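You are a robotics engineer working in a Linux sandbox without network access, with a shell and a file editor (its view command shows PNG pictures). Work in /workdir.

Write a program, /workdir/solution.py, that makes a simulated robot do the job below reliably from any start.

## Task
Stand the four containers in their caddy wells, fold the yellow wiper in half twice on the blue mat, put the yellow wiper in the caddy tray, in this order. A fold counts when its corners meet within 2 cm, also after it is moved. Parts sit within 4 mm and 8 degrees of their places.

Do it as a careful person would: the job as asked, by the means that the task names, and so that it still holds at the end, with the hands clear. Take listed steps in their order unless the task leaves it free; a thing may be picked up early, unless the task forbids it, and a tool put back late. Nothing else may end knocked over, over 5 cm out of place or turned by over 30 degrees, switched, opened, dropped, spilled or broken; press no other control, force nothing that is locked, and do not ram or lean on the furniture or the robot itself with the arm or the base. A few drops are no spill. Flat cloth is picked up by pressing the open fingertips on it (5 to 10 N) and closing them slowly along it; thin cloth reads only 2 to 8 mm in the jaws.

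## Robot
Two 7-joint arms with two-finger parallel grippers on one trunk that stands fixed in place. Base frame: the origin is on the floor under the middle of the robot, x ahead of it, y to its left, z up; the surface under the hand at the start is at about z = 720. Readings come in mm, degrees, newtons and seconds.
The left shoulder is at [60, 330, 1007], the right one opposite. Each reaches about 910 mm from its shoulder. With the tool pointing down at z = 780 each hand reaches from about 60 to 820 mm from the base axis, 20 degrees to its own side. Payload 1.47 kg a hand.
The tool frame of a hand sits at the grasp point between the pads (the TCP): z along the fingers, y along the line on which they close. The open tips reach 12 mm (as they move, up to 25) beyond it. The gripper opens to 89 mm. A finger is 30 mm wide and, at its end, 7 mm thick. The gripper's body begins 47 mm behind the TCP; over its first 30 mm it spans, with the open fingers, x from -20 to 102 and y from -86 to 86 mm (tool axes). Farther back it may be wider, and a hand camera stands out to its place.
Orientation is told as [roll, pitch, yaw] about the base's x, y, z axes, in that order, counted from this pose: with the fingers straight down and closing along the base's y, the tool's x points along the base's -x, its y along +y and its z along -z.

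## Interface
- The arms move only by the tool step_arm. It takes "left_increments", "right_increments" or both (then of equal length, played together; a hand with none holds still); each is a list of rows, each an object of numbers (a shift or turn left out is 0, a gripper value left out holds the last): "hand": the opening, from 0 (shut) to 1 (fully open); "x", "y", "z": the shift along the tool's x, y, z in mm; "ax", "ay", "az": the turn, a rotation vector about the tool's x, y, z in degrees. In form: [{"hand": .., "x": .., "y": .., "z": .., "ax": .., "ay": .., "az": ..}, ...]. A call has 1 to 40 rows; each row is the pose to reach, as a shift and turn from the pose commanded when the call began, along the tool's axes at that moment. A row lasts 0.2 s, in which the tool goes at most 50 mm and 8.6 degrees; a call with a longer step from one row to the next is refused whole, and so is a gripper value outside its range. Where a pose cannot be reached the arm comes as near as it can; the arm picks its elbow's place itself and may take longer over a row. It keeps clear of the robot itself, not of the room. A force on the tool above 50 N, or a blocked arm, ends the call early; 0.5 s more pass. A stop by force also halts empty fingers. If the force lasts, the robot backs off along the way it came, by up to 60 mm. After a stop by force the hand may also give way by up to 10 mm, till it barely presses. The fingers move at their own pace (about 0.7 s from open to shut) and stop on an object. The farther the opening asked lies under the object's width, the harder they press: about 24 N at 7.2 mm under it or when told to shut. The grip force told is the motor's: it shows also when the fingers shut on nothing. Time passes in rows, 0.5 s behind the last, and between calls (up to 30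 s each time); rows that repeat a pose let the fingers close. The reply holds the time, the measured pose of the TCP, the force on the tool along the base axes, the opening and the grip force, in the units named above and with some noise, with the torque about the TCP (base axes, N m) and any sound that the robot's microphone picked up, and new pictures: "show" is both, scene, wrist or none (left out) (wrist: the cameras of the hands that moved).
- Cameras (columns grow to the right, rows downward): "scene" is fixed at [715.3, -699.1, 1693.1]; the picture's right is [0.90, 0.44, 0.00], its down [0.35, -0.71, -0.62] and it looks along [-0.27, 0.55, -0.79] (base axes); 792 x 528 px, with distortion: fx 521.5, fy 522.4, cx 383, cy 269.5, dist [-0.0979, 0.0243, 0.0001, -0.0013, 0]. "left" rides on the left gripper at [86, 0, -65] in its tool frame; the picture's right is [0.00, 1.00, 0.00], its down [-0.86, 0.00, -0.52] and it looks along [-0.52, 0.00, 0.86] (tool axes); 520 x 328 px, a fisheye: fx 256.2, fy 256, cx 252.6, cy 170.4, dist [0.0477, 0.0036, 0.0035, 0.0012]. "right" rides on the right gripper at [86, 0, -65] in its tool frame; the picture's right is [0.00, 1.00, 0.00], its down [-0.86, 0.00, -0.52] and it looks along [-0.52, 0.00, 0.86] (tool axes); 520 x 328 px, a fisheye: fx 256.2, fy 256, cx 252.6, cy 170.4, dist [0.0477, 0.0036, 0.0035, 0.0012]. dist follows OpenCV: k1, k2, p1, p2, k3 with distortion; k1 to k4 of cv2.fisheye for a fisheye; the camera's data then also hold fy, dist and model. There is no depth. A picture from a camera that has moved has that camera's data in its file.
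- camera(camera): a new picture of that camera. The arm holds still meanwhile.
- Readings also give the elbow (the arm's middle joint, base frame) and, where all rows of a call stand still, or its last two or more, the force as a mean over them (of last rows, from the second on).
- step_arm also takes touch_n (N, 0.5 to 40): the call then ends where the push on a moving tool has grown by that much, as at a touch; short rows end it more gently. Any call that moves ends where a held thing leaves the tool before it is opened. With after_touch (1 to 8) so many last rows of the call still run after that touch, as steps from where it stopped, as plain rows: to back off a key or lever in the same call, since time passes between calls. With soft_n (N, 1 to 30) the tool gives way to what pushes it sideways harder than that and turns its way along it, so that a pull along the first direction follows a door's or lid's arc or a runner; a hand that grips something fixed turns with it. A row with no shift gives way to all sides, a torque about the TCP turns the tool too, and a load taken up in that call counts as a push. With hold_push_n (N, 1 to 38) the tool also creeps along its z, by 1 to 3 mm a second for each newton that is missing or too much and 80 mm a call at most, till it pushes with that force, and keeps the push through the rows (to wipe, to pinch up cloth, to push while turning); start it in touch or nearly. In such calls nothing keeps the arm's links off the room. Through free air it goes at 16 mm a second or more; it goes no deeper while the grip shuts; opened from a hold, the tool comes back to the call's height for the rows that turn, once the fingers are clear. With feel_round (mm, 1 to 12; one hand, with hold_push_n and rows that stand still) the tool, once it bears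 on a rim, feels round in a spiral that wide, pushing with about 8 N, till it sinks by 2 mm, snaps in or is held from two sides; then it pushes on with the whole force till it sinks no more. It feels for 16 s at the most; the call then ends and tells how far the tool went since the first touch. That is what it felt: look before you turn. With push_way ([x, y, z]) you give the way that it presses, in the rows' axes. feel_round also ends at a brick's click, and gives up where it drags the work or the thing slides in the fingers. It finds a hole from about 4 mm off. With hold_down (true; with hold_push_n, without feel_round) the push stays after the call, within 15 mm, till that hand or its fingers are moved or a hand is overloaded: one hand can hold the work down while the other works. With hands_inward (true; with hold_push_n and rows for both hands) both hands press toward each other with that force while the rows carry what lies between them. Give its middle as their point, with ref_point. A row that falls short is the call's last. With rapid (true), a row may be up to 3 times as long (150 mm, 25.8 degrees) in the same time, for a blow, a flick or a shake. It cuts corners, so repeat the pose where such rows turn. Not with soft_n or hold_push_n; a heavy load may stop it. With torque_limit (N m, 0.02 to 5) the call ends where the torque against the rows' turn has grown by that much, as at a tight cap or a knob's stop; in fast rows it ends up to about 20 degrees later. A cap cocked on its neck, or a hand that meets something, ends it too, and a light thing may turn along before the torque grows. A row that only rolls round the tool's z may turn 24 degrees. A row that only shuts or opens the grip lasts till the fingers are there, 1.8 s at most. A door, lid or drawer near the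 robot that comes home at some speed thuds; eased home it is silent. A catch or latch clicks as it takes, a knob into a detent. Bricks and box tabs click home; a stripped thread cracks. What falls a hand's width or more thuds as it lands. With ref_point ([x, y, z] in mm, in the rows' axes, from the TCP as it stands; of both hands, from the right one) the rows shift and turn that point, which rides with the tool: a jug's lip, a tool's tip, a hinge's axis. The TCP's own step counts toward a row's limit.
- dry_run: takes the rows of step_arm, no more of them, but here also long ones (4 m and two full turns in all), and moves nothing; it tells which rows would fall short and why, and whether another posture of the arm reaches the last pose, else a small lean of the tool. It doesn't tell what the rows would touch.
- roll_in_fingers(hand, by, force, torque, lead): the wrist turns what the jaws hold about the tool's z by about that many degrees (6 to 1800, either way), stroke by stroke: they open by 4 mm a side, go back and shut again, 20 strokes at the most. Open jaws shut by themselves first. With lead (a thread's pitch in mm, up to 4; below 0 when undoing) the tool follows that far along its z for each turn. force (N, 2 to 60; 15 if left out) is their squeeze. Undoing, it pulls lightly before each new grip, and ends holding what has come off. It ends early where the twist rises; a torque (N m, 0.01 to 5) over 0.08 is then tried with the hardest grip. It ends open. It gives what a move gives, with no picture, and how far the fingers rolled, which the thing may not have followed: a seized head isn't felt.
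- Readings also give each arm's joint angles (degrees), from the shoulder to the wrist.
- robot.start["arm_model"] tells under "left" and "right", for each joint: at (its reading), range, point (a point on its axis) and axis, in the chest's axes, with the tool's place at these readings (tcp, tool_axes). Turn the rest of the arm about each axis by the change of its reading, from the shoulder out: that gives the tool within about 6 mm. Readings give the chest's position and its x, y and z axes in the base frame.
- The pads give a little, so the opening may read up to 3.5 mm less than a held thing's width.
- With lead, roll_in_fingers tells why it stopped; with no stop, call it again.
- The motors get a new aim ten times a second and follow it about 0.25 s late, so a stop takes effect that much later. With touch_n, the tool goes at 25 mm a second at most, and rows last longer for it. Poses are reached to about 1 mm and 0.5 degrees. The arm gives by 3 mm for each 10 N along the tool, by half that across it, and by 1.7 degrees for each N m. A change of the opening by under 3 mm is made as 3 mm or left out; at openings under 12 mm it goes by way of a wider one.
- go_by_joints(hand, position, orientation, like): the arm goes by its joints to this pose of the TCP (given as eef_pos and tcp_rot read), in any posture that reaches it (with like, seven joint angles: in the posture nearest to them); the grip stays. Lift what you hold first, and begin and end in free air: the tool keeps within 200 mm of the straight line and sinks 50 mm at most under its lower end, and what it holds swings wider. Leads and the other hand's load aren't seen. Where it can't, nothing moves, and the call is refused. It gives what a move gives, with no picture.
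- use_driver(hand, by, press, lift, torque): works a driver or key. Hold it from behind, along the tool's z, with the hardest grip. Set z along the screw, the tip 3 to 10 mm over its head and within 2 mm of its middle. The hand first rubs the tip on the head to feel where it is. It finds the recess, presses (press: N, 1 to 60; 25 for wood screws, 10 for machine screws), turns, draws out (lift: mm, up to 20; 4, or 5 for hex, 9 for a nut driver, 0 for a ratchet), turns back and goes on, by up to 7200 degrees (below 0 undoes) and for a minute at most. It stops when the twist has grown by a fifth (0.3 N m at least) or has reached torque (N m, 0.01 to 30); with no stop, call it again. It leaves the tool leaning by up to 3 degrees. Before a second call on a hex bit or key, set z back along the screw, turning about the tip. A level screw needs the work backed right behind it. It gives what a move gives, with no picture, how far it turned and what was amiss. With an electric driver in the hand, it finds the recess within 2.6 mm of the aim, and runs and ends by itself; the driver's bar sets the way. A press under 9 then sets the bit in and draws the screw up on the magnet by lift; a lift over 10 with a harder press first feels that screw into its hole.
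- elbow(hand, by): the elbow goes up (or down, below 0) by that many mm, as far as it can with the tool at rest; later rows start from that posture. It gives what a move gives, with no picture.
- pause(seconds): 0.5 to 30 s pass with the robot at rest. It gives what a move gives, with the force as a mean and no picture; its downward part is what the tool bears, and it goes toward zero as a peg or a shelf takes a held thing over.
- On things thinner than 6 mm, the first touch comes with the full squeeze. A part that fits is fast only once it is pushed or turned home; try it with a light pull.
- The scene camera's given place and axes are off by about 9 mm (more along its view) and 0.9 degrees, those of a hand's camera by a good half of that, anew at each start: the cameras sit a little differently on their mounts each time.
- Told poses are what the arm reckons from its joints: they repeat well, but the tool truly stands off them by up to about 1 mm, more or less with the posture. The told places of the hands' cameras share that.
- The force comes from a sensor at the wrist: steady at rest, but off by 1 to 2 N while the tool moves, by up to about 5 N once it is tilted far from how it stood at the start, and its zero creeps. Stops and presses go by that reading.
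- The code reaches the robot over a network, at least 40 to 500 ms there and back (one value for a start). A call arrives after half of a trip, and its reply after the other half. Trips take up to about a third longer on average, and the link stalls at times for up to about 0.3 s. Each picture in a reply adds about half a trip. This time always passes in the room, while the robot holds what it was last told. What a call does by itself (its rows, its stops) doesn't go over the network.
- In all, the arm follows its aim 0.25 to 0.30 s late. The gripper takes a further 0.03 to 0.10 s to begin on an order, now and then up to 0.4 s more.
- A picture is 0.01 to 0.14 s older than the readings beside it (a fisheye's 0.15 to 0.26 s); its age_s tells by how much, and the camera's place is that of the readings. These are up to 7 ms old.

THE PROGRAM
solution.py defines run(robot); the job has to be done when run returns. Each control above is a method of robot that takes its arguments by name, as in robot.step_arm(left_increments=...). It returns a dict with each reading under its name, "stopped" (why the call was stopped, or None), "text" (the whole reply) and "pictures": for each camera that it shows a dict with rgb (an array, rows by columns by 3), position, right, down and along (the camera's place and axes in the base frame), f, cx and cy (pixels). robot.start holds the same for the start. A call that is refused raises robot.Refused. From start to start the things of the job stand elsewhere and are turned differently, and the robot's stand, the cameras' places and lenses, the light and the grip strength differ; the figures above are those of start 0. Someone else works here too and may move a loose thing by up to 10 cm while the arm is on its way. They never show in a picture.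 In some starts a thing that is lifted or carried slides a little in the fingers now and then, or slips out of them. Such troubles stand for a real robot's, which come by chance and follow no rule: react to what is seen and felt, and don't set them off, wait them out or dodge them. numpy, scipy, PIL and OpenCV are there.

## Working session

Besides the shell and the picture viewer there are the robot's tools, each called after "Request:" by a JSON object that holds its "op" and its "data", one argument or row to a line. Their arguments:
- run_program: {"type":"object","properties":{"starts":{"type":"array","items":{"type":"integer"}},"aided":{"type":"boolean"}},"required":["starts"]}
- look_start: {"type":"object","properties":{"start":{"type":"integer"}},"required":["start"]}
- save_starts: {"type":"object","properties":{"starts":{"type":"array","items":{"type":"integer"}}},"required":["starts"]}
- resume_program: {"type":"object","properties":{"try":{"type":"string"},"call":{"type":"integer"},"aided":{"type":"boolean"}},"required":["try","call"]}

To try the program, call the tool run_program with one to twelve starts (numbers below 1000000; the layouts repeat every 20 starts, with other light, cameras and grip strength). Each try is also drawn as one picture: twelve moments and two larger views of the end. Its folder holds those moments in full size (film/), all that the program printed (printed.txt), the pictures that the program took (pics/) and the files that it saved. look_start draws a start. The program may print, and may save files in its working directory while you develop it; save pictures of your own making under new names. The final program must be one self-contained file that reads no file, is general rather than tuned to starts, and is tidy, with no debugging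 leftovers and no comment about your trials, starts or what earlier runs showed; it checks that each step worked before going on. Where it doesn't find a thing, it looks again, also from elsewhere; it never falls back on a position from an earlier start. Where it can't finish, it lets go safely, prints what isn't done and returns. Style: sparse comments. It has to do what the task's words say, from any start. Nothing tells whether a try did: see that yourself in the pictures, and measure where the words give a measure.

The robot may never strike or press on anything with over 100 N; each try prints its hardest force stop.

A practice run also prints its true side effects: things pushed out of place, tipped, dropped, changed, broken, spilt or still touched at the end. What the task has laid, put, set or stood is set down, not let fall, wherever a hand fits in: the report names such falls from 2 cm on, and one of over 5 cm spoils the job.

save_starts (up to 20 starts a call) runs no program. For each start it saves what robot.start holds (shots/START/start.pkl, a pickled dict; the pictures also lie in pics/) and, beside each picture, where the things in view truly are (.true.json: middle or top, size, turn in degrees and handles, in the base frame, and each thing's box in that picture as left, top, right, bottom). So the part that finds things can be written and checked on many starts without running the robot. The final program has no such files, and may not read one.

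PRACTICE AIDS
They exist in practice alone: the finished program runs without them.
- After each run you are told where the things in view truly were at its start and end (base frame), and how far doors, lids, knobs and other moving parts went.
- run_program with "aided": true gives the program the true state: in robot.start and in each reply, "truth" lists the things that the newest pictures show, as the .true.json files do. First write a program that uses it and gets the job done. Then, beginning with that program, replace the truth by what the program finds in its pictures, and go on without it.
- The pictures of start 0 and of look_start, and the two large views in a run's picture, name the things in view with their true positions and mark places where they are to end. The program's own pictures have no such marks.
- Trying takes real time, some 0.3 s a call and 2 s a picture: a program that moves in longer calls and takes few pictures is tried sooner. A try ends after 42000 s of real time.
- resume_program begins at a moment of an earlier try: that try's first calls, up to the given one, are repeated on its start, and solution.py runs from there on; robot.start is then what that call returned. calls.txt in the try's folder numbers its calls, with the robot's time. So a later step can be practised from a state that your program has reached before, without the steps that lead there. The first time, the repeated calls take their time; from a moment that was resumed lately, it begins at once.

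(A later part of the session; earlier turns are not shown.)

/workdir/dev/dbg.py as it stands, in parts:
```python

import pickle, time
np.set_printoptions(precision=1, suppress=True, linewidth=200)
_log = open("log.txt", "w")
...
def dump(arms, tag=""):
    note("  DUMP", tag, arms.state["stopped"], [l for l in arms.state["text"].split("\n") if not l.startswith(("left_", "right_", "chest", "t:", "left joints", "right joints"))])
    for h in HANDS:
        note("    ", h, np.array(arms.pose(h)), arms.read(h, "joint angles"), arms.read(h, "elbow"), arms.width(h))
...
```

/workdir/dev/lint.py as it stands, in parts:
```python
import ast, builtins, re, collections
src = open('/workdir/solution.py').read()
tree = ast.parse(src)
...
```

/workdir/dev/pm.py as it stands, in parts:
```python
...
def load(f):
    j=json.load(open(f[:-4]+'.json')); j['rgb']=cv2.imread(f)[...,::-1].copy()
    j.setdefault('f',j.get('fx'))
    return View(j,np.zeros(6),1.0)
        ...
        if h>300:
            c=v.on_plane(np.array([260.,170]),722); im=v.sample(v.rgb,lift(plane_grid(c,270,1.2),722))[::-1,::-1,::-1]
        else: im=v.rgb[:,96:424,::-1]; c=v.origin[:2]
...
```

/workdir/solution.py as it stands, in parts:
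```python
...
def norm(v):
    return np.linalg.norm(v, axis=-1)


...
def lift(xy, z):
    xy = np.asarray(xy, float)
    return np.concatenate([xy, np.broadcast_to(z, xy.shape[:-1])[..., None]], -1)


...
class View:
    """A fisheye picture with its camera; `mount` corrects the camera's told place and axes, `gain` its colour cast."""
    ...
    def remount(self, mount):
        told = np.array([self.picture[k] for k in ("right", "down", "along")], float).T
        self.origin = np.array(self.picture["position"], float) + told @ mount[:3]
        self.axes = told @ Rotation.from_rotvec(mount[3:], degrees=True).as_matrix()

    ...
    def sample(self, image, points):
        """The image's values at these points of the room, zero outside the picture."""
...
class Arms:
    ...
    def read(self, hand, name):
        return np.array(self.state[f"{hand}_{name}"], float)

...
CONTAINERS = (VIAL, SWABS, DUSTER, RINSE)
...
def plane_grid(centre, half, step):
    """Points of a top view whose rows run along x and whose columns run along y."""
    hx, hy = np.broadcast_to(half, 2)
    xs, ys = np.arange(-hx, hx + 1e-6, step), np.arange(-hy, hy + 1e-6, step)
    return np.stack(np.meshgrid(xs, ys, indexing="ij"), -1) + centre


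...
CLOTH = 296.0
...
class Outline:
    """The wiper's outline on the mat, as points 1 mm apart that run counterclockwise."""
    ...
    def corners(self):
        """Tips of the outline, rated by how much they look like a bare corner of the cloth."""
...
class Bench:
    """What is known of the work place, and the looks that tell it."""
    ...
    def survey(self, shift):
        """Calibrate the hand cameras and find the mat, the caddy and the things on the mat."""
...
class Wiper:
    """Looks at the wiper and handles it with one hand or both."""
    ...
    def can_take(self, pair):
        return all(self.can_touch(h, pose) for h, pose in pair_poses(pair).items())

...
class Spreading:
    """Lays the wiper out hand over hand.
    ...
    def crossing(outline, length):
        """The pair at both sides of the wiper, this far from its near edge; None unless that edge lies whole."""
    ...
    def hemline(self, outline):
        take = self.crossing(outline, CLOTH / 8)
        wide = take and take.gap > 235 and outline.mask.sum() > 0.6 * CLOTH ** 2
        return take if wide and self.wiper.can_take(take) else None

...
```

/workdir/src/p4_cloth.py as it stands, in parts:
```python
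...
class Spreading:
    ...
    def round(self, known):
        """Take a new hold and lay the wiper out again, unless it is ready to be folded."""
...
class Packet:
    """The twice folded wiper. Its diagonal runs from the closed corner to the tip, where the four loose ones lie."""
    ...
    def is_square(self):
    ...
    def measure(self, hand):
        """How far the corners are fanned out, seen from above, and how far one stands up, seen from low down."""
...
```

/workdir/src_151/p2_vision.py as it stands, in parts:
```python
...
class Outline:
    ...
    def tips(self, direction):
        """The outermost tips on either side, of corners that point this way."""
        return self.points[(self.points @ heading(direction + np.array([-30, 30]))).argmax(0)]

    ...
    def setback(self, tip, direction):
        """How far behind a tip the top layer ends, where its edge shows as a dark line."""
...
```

View /workdir/dev/m.png

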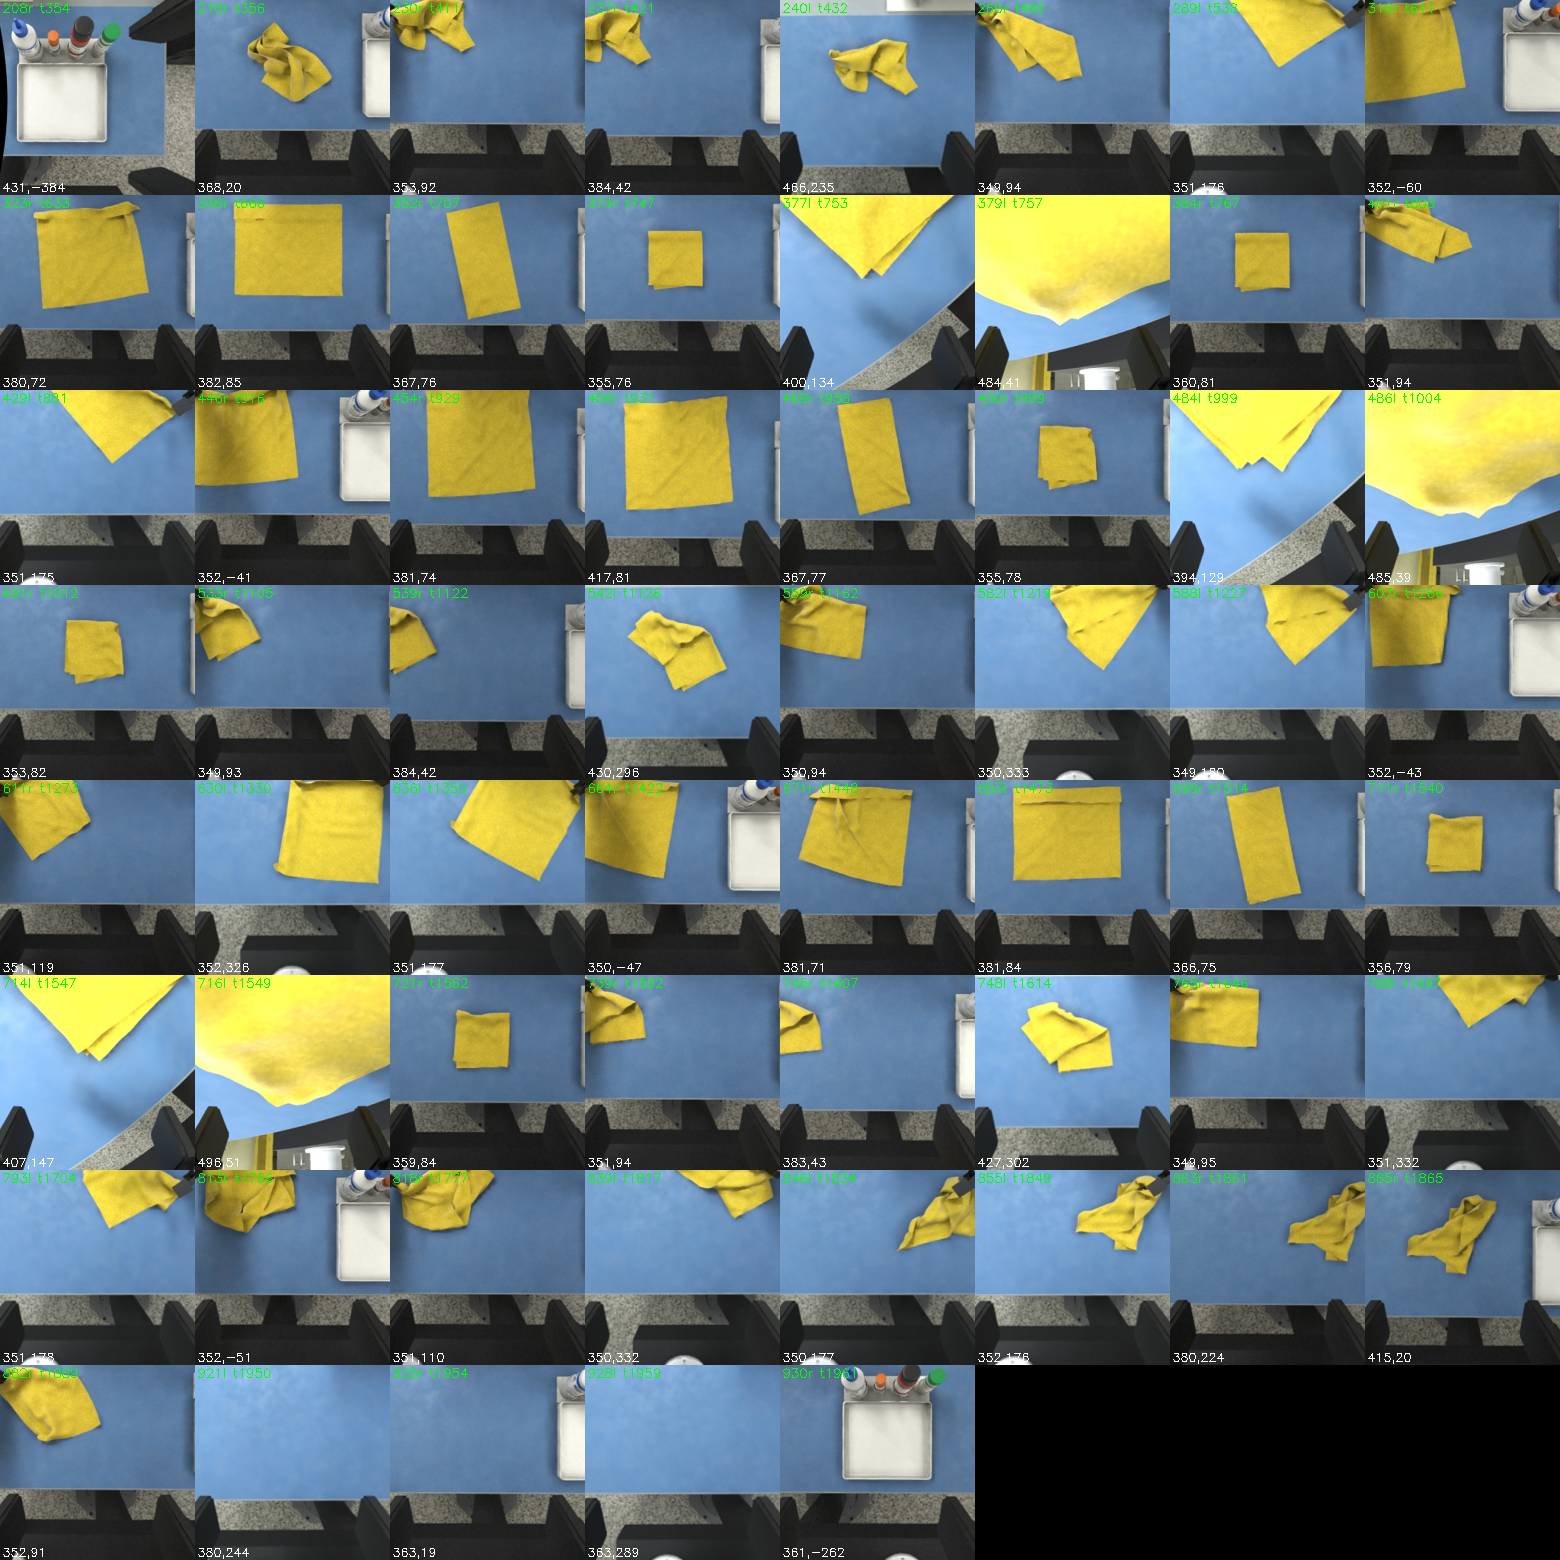

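```bash
cd /workdir && python3 - <<'EOF'
import glob,os
d='runs/151_start200'
pics=sorted(int(os.path.basename(f).split('_')[0]) for f in glob.glob(d+'/pics/*.png'))[3:]
L=[l.split() for l in open(d+'/calls.txt')]
cams=[int(l[0]) for l in L if l[3]=='camera']
print(len(pics),len(cams))
k=pics.index(882); print(cams[k-1:k+2])
for l in L[cams[k]-1:cams[k+1]]: print(' '.join(l),end='; ')
EOF
ls runs/151_start200/film
```

```text
1027 1027
[799, 815, 854]
815 1772.7 s camera; 816 1774.0 s elbow; 817 1777.3 s step_arm; 818 1778.3 s elbow; 819 1779.8 s elbow; 820 1781.1 s step_arm; 821 1782.4 s step_arm; 822 1786.2 s step_arm; 823 1788.3 s step_arm; 824 1789.2 s step_arm; 825 1792.6 s step_arm; 826 1793.7 s step_arm; 827 1794.6 s step_arm; 828 1795.5 s step_arm; 829 1796.6 s step_arm; 830 1805.2 s step_arm; 831 1806.1 s step_arm; 832 1807.5 s step_arm; 833 1812.4 s step_arm; 834 1813.3 s step_arm; 835 1814.3 s step_arm; 836 1815.2 s step_arm; 837 1816.2 s step_arm; 838 1817.1 s step_arm; 839 1818.0 s step_arm; 840 1819.0 s step_arm; 841 1819.9 s step_arm; 842 1821.0 s step_arm; 843 1830.4 s step_arm; 844 1832.3 s step_arm; 845 1834.1 s step_arm; 846 1835.2 s step_arm; 847 1836.8 s step_arm; 848 1838.7 s step_arm; 849 1840.0 s step_arm; 850 1841.7 s step_arm; 851 1842.8 s step_arm; 852 1846.3 s step_arm; 853 1849.0 s step_arm; 854 1849.1 s camera; 00_0s.png
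01_103s.png
02_259s.png
03_513s.png
04_887s.png
05_1353s.png
06_2057s.png
07_2663s.png
08_3272s.png
09_3818s.png
10_4689s.png
11_5685s.png
```

View /workdir/runs/151_start200/film.png

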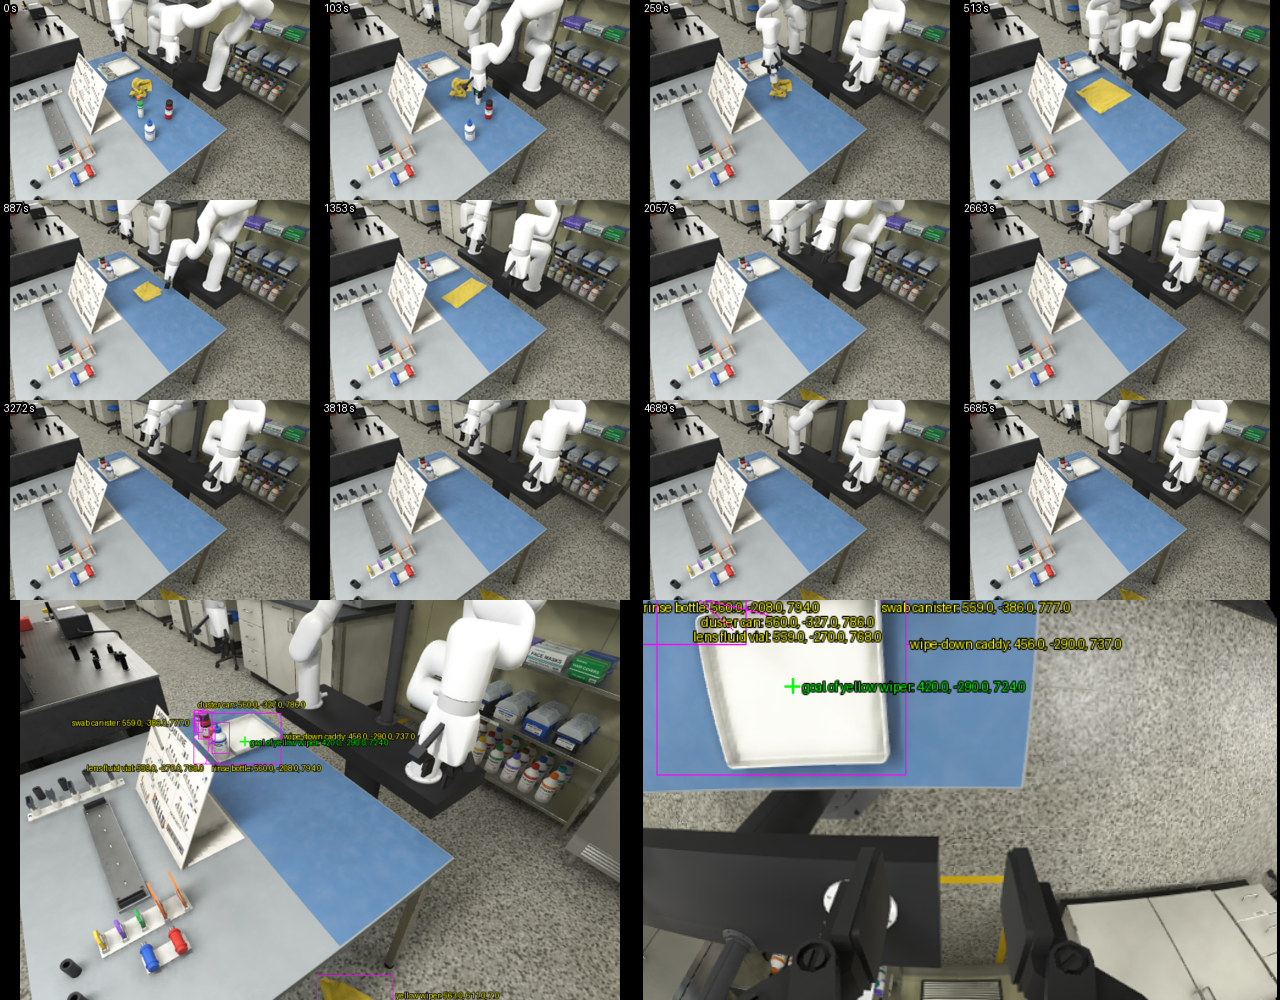

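```bash
cd /workdir && sed -i 's/c=v.on_plane(np.array(\[260.,170\]),722); im=/c=v.origin[:2]+[40,0]; im=/' dev/pm.py && python3 - <<'EOF'
import pickle,glob
for f in sorted(glob.glob('/workdir/runs/146_*/bench.pkl')):
    b=pickle.load(open(f,'rb')); print(f[-17:-10], b[2].round(), b[5])
EOF
python3 dev/pm.py 156 151_start212 130 1500
```

```text
start52 [ 519. -388.   -0.] [-660.  504.]
start53 [ 570. -339.   -0.] [-612.  564.]
start54 [ 369. -242.   -0.] [-516.  660.]
start55 [ 419. -340.   -0.] [-612.  564.]
start56 [ 370. -290.    0.] [-564.  612.]
start57 [ 470. -340.   -0.] [-612.  564.]
start58 [ 370. -392.    0.] [-672.  504.]
start59 [ 369. -440.   -0.] [-720.  456.]
start60 [ 420. -290.    0.] [-564.  612.]
start61 [ 370. -390.   -0.] [-672.  504.]
start62 [ 470. -439.   -0.] [-720.  456.]
start63 [ 420. -390.   -0.] [-672.  504.]
```

View /workdir/dev/m.png

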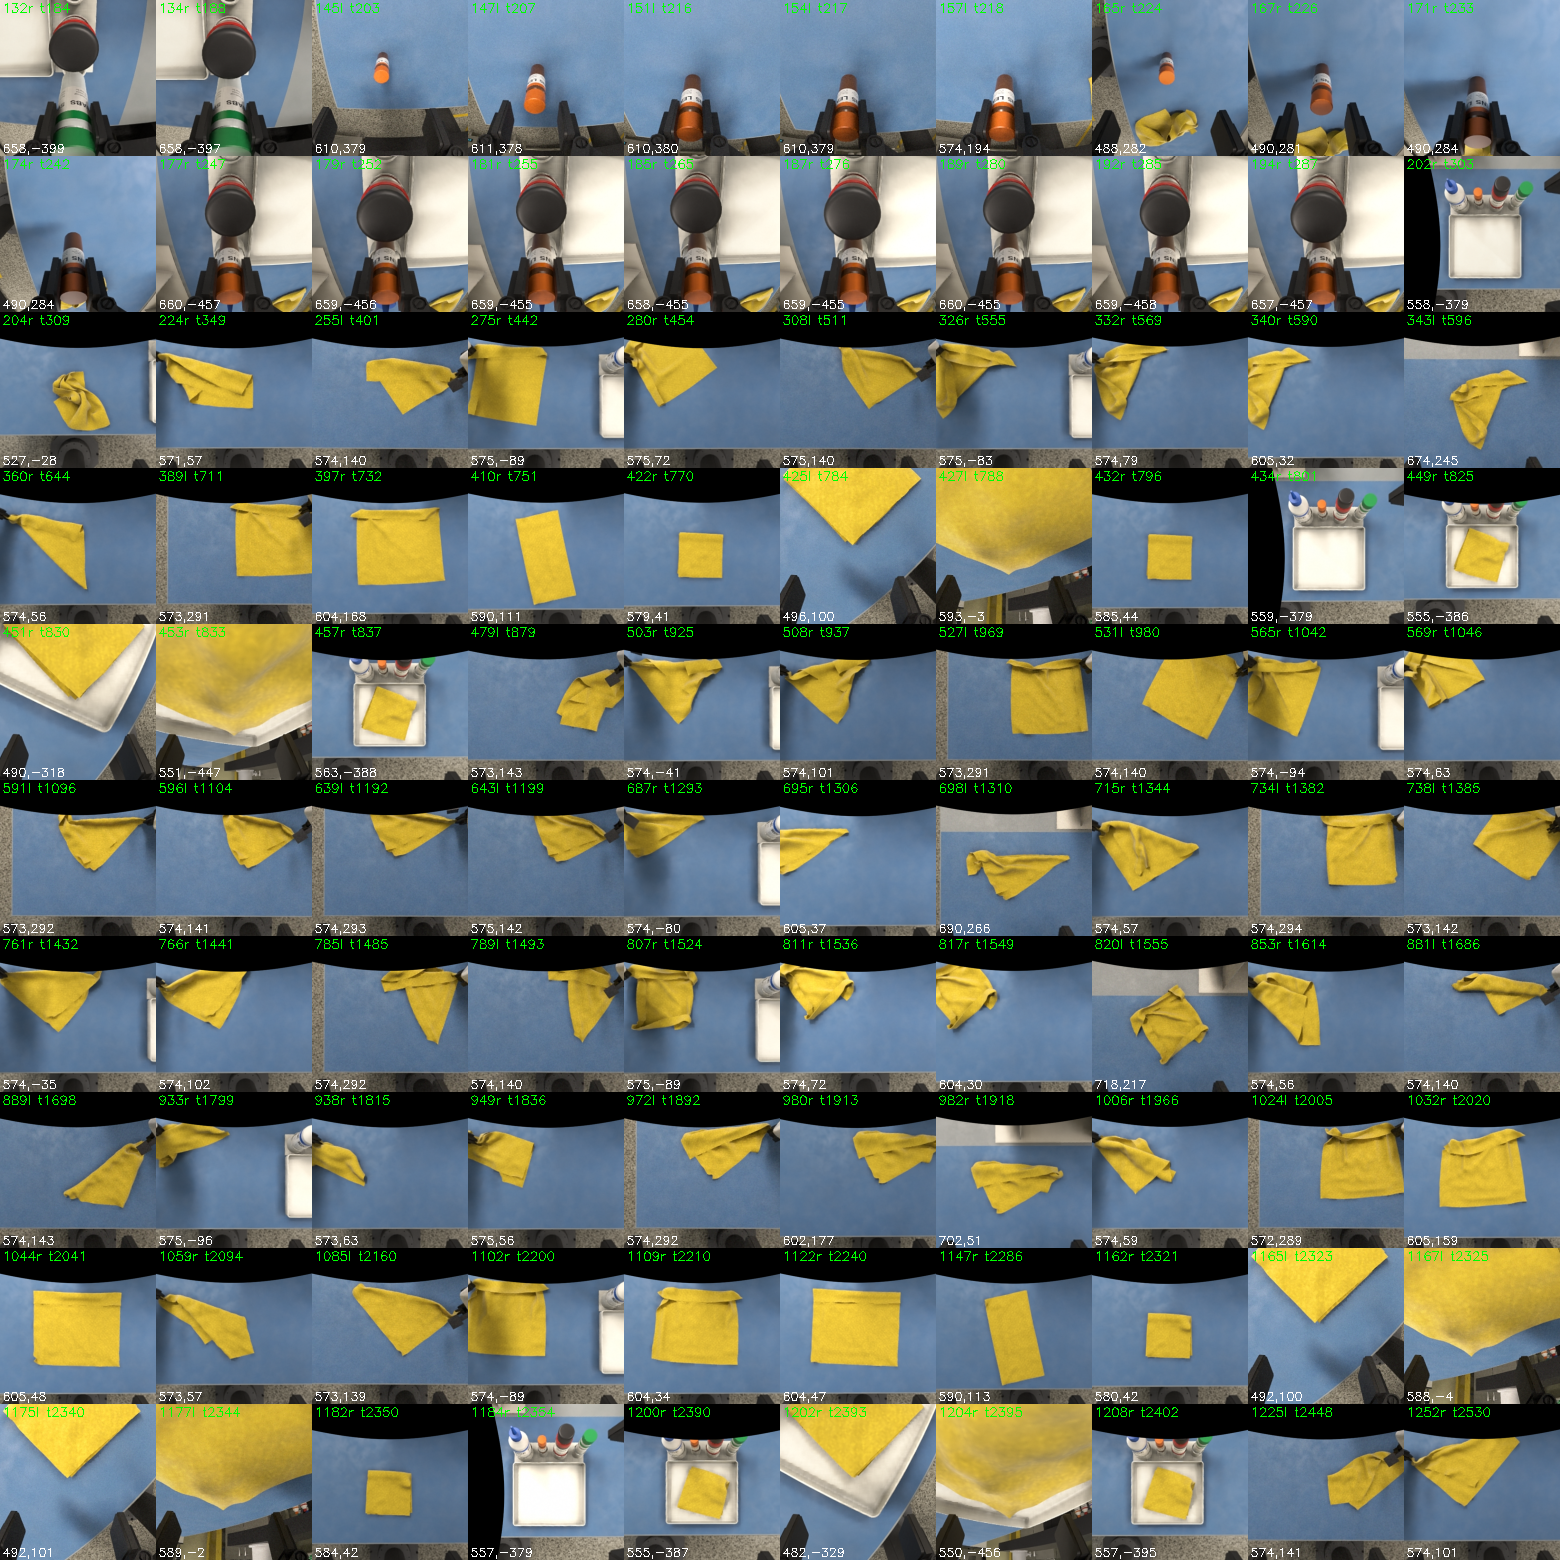

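```bash
cd /workdir && ls -d src_* | tr '\n' ' '; ls dev | tr '\n' ' '; for d in src_*; do echo -n "$d: "; sed -n '/^class Packet/,/^def /p' $d/p4_cloth.py | grep -o "def [a-z_]*" | sed 's/def //' | tr '\n' ' '; echo; done; ls *.md NOTES* 2>/dev/null; grep -l MEASURE runs/*/log.txt | sed 's/runs\///; s/_.*//' | uniq -c | tr '\n' ' '
```

```text
src_142 src_146 src_149 src_150 src_151 L.py caddy_true.py cm.py cn.py cu.py dbg.py drops.py e1.py e10.py e11.py e12.py e13.py e14.py e2.py e3.py e4.py e5.py e6.py e7.py e8.py e9.py edit.py edit116.py edit127.py edit130.py edit138.py edit139.py edit139b.py edit139c.py edit139d.py edit143.py edit143b.py edit146.py geo.py hs.py jw.py lg.sh lib0.py lint.py m.png m1.png m1.py m2.png m2.py m3.py m4.py m5.py m6.py m7.py m8.py m9.py mock.py mock2.py mont.py moved.py p4_old.py p4_v2.py pick.py pm.py r1.py r2.py s1.py sheet.py sheet_left_0.png sheet_left_10.png sheet_right_0.png sheet_right_10.png sheet_scene_0.png sheet_scene_12.png sheet_scene_16.png sheet_scene_4.png sheet_scene_8.png sm.py src_112 src_115 src_116 src_123 src_127 src_137 src_138 sum.py t1.py t10.py t11.py t12.py t13.py t14.py t15.py t16.py t17.py t18.py t19.py t2.py t20.py t21.py t22.py t23.py t24.py t24b.py t25.py t26.py t27.py t28.py t29.py t3.py t30.py t31.py t32.py t4.py t5.py t6.py t7.py t8.py t9.py t_sag.py tf.py tips.pkl tp.py tr.py vb.py vf.py vm.py vz.py x1.py x2.py zm.py src_142: __init__ is_square at_tip measure smooth tidy store fold_and_store 
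src_146: __init__ is_square at_tip measure smooth tidy store fold_and_store 
src_149: __init__ is_square at_tip measure smooth tidy store fold_and_store 
src_150: __init__ is_square at_tip measure smooth tidy store fold_and_store 
src_151: __init__ is_square at_tip measure smooth tidy store fold_and_store 
      1 116       5 123       7 127       1 131       1 132       9 137      10 138       9 142       8 146 
```

```bash
cd /workdir && python3 dev/pm.py 156 151_start202 330 1600
```

```text
(no output)
```

View /workdir/dev/m.png

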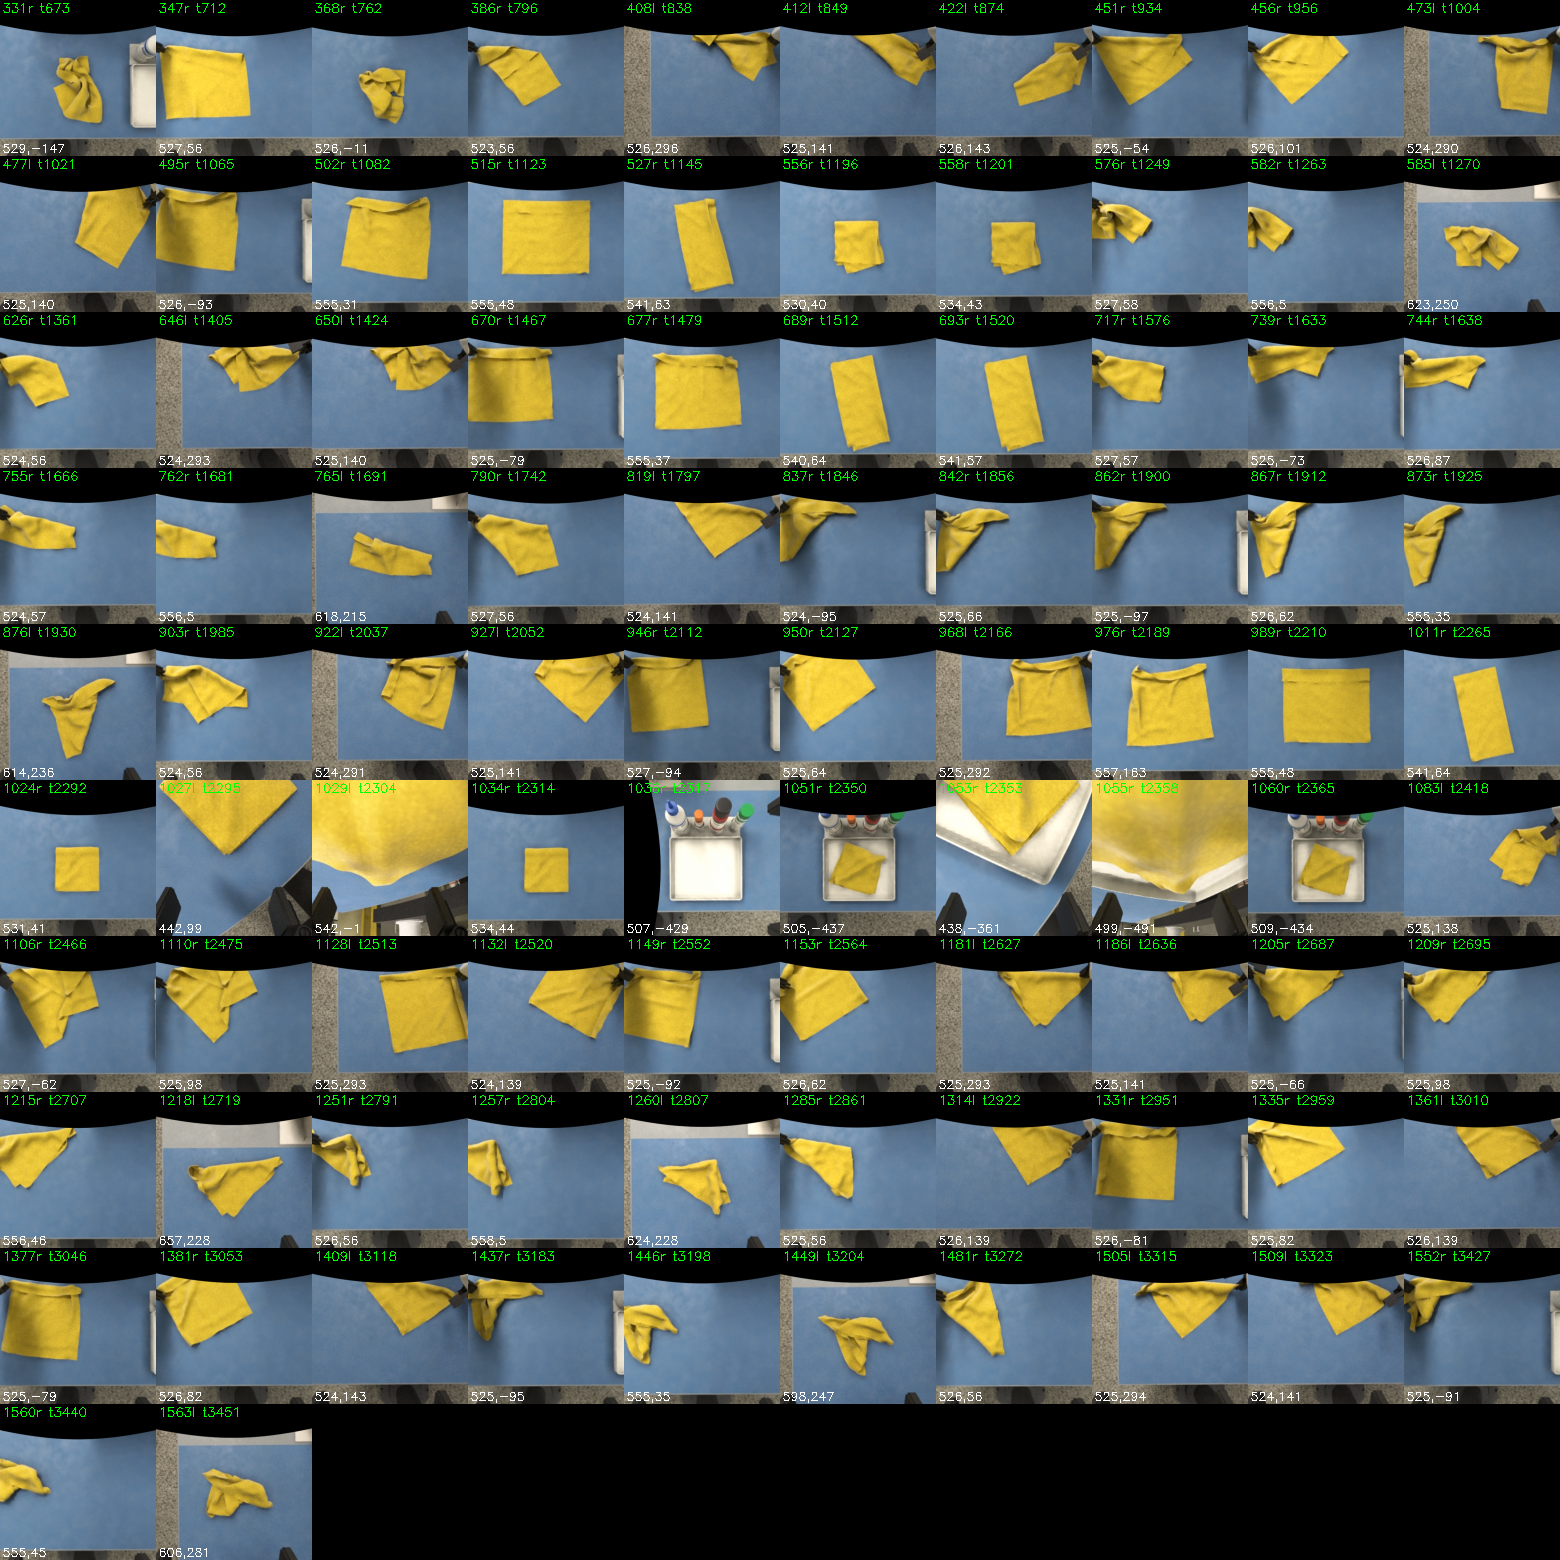

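```bash
cd /workdir && cat > dev/rp.py <<'EOF'
# replay helpers for tries without logs
import sys,glob,json,os,pickle
exec(open('/workdir/solution.py').read().split("\nimport pickle, time")[0])
def note(*a): pass
np.set_printoptions(precision=1,suppress=True,linewidth=200)
def picture(f):
    j=json.load(open(f[:-4]+'.json')); j['rgb']=cv2.imread(f)[...,::-1].copy(); return j
def pics(d):
    F=[(int(os.path.basename(f).split('_')[0]),f.split('_')[-1][:-4],f) for f in glob.glob(d+'/pics/*.png')]
    return [x for x in sorted(F) if x[0] and x[1]!='scene']
class Fake:
    start={}
def bench_of(d):
    B=Bench(Fake())
    if not os.path.exists(d+'/bench.pkl'):
        it=iter(pics(d))
        def look(hand):
            n,h,f=next(it); assert h==hand; return View(picture(f),B.mounts[h],B.gains[h])
        B.look_from=lambda poses: {h:look(h) for h in poses}; B.arms.park=lambda h:0; B.note_containers=lambda *a:0
        B.survey(0); pickle.dump((B.mounts,B.middle,B.caddy,B.heap,B.gains,B.ends),open(d+'/bench.pkl','wb'))
    B.mounts,B.middle,B.caddy,B.heap,B.gains,B.ends=pickle.load(open(d+'/bench.pkl','rb')); B.seated=set(CONTAINERS)
    return B
def views(d):
    B=bench_of(d)
    for n,h,f in pics(d):
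        p=json.load(open(f[:-4]+'.json'))
        yield B,n,h,np.array(p['position']),(lambda f=f,h=h: View(picture(f),B.mounts[h],B.gains[h]))
def top(v,c,H,S,z=722):
    return np.ascontiguousarray(np.clip(v.sample(v.rgb,lift(plane_grid(c,H,2*H/(S-1)),z)),0,255)[::-1,::-1,::-1]).astype(np.uint8)
def sheet(ims,W=1560,out='/workdir/dev/m.png'):
    k=W//ims[0].shape[1]; ims=ims+[ims[0]*0]*(-len(ims)%k)
    cv2.imwrite(out,np.vstack([np.hstack(ims[i:i+k]) for i in range(0,len(ims),k)]))
def put(im,s,y=12,c=(0,0,255)): cv2.putText(im,s,(2,y),0,.42,c,1)
EOF
cat > dev/u1.py <<'EOF'
exec(open('/workdir/dev/rp.py').read())
ims=[]; ok=0; tot=0
for d in sorted(glob.glob('/workdir/runs/151_*')):
    for B,n,h,p,get in views(d):
        W=Wiper(B); lane=W.lane
        if abs(p[2]-1120)>12 or abs(p[0]-max(W.near_edge+160,420))>4: continue
        if not (h=='right' and p[1]<lane-20 or h=='left' and p[1]>lane+250): continue
        v=get()
        try: o=Outline(v,p[:2],W.near_edge)
        except Trouble: continue
        tot+=1; S=Spreading(W)
        if S.hemline(o): ok+=1; continue
        if o.depth.max()<88: continue
        im=top(v,o.middle,190,222); cs=sorted(o.corners(),key=lambda c:c.tip[0])[:2]
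        take=S.crossing(o,37)
        put(im,'%s:%d a%.2f'%(d[-3:],n,o.mask.sum()/CLOTH**2)); put(im,' '.join('q%.2f'%c.quality for c in sorted(cs,key=lambda c:-c.tip[1]))+' %d'%norm(cs[0].tip-cs[-1].tip)+(' T%d'%W.can_take(take) if take else ''),216,(255,255,255))
        ims.append(im)
print(tot,ok,len(ims)); sheet(ims)
EOF
time python3 dev/u1.py
```

```text
151 37 44
real	0m33.140s
user	0m31.404s
sys	0m2.078s
```

View /workdir/dev/m.png

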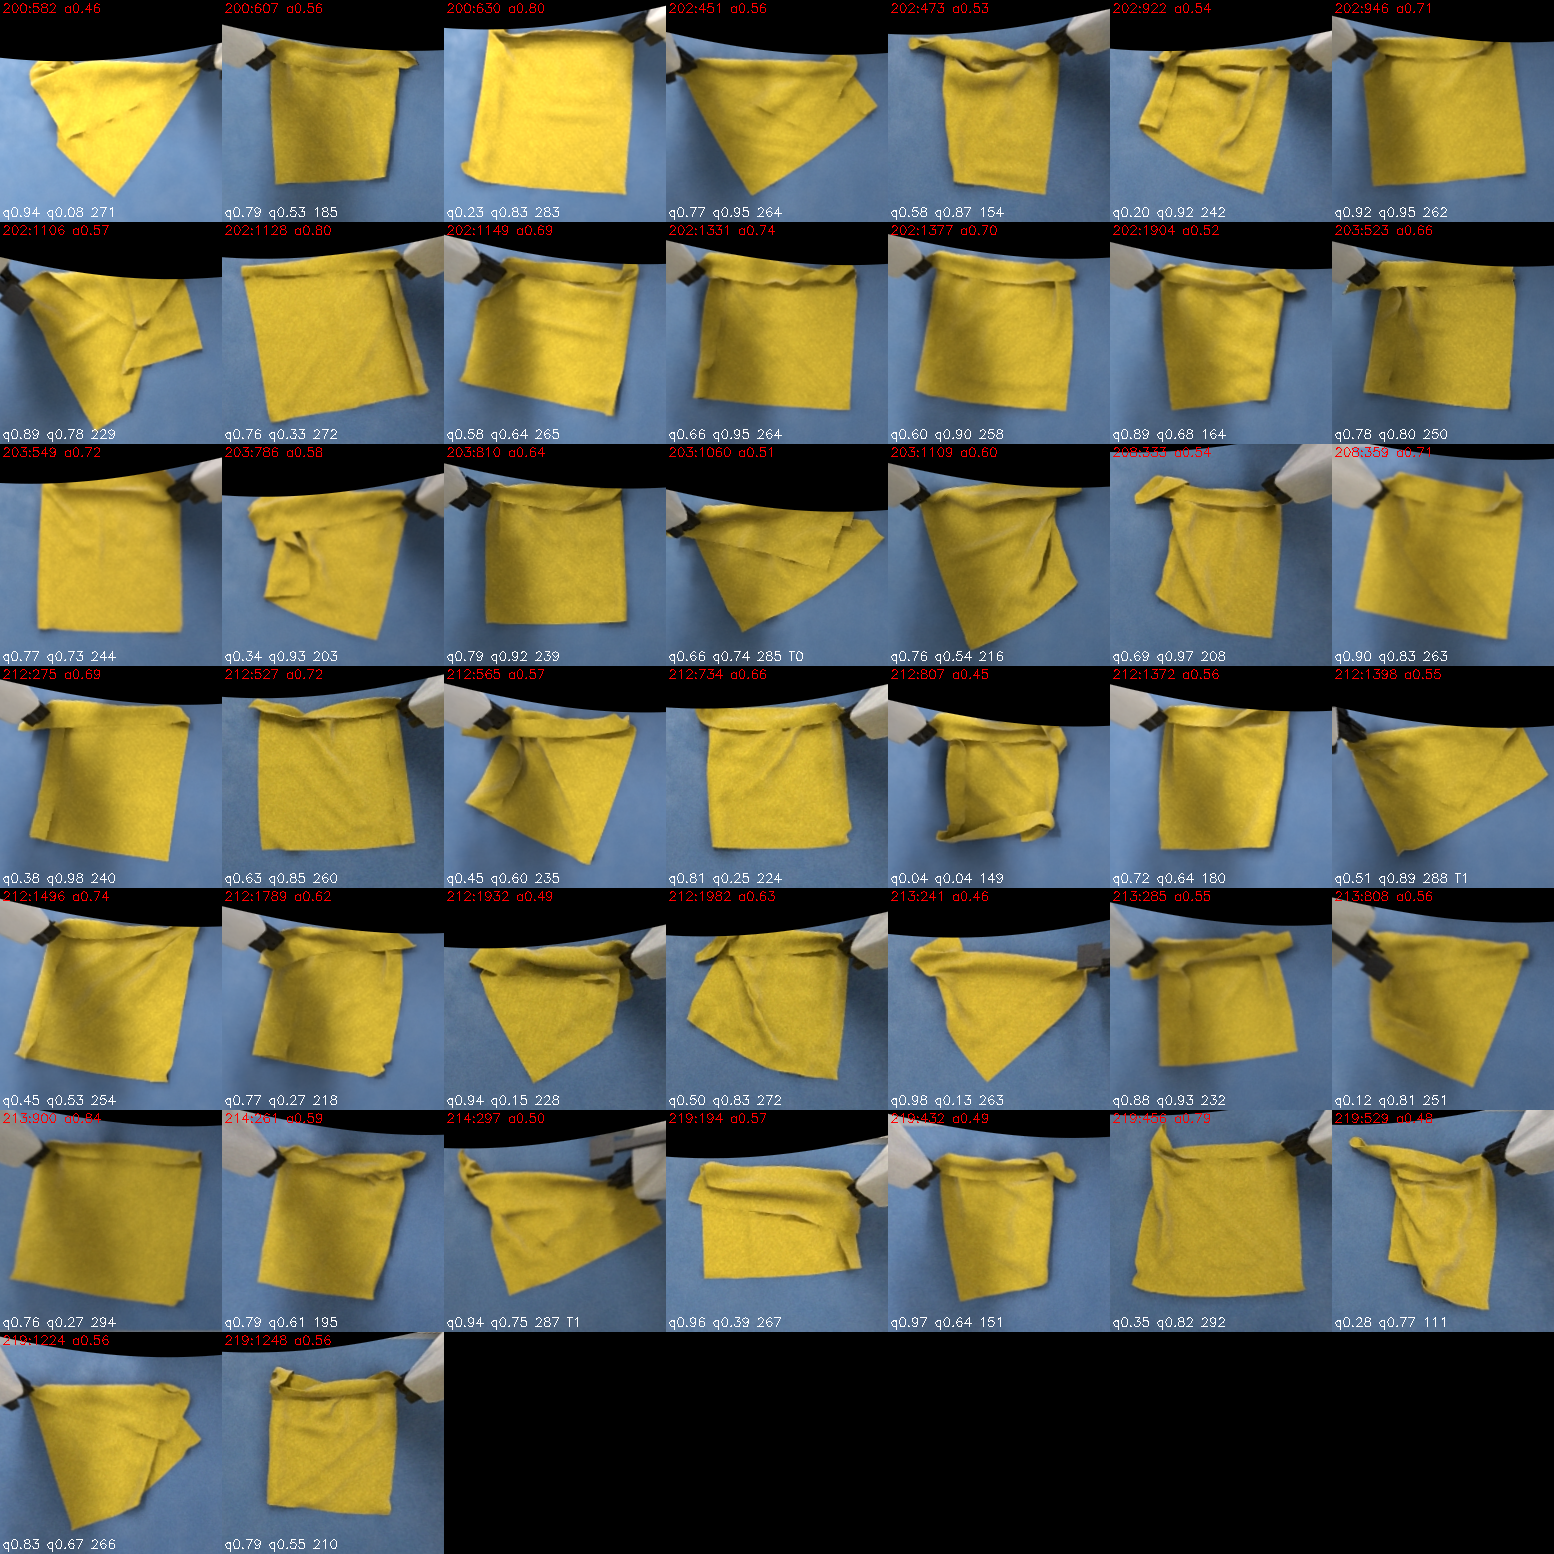

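```bash
cd /workdir && cat > dev/u2.py <<'EOF'
exec(open('/workdir/dev/rp.py').read())
ims=[]; rec=[]
for d in sorted(glob.glob('/workdir/runs/151_*')):
    V=list(views(d))
    for i,(B,n,h,p,get) in enumerate(V):
        if i+1<len(V) and abs(p[2]-895)<25 and abs(V[i+1][3][2]-800)<8 and n>100 and V[i+1][2]==h and abs(V[i-1][3][2]-1125)<45:
            W=Wiper(B); P=Packet(W); tray=h=='right'
            W.spot=V[i-1][3][:2]; o=Outline(V[i-1][4](),W.spot,W.near_edge,726 if tray else 722); W.look=lambda:o
            if tray: P.diagonal=120.
            P.is_square(); it=iter((get(),V[i+1][4]())); B.look_from=lambda poses,rise=True:{h:next(it)}; W.make_room=lambda*a:0; B.arms.rise=lambda*a:0
            tip0=P.tip.copy(); fan,curl=P.measure(h); v=get(); t=Outline(v,tip0,W.near_edge,725 if tray else 721); tips=t.tips(P.diagonal)
            rec.append((d,i,tray))
            if tray!=int(sys.argv[1]): continue
            im=top(v,P.tip+[25,-25],50,258,727 if tray else 723).astype(np.float32)
            g=im[...,1:].mean(-1); hp=g-cv2.GaussianBlur(g,(0,0),6); im=np.clip(im*0.85+2.5*hp[...,None],0,255).astype(np.uint8)
            put(im,'%s:%d'%(d[-3:],n)); put(im,'sp%.0f st%.0f bk%.0f c%.0f =%.0f'%(norm(tips[0]-tips[1]),P.stagger,t.setback(P.tip,P.diagonal),curl,np.hypot(fan,curl)),252,(0,0,200))
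            cv2.line(im,(200,240),(252,240),(0,0,0),2); ims.append(im)
pickle.dump(rec,open('/tmp/rec.pkl','wb')); sheet(ims)
EOF
python3 dev/u2.py 0; cp dev/m.png dev/m1.png; python3 dev/u2.py 1
```

```text
(no output)
```

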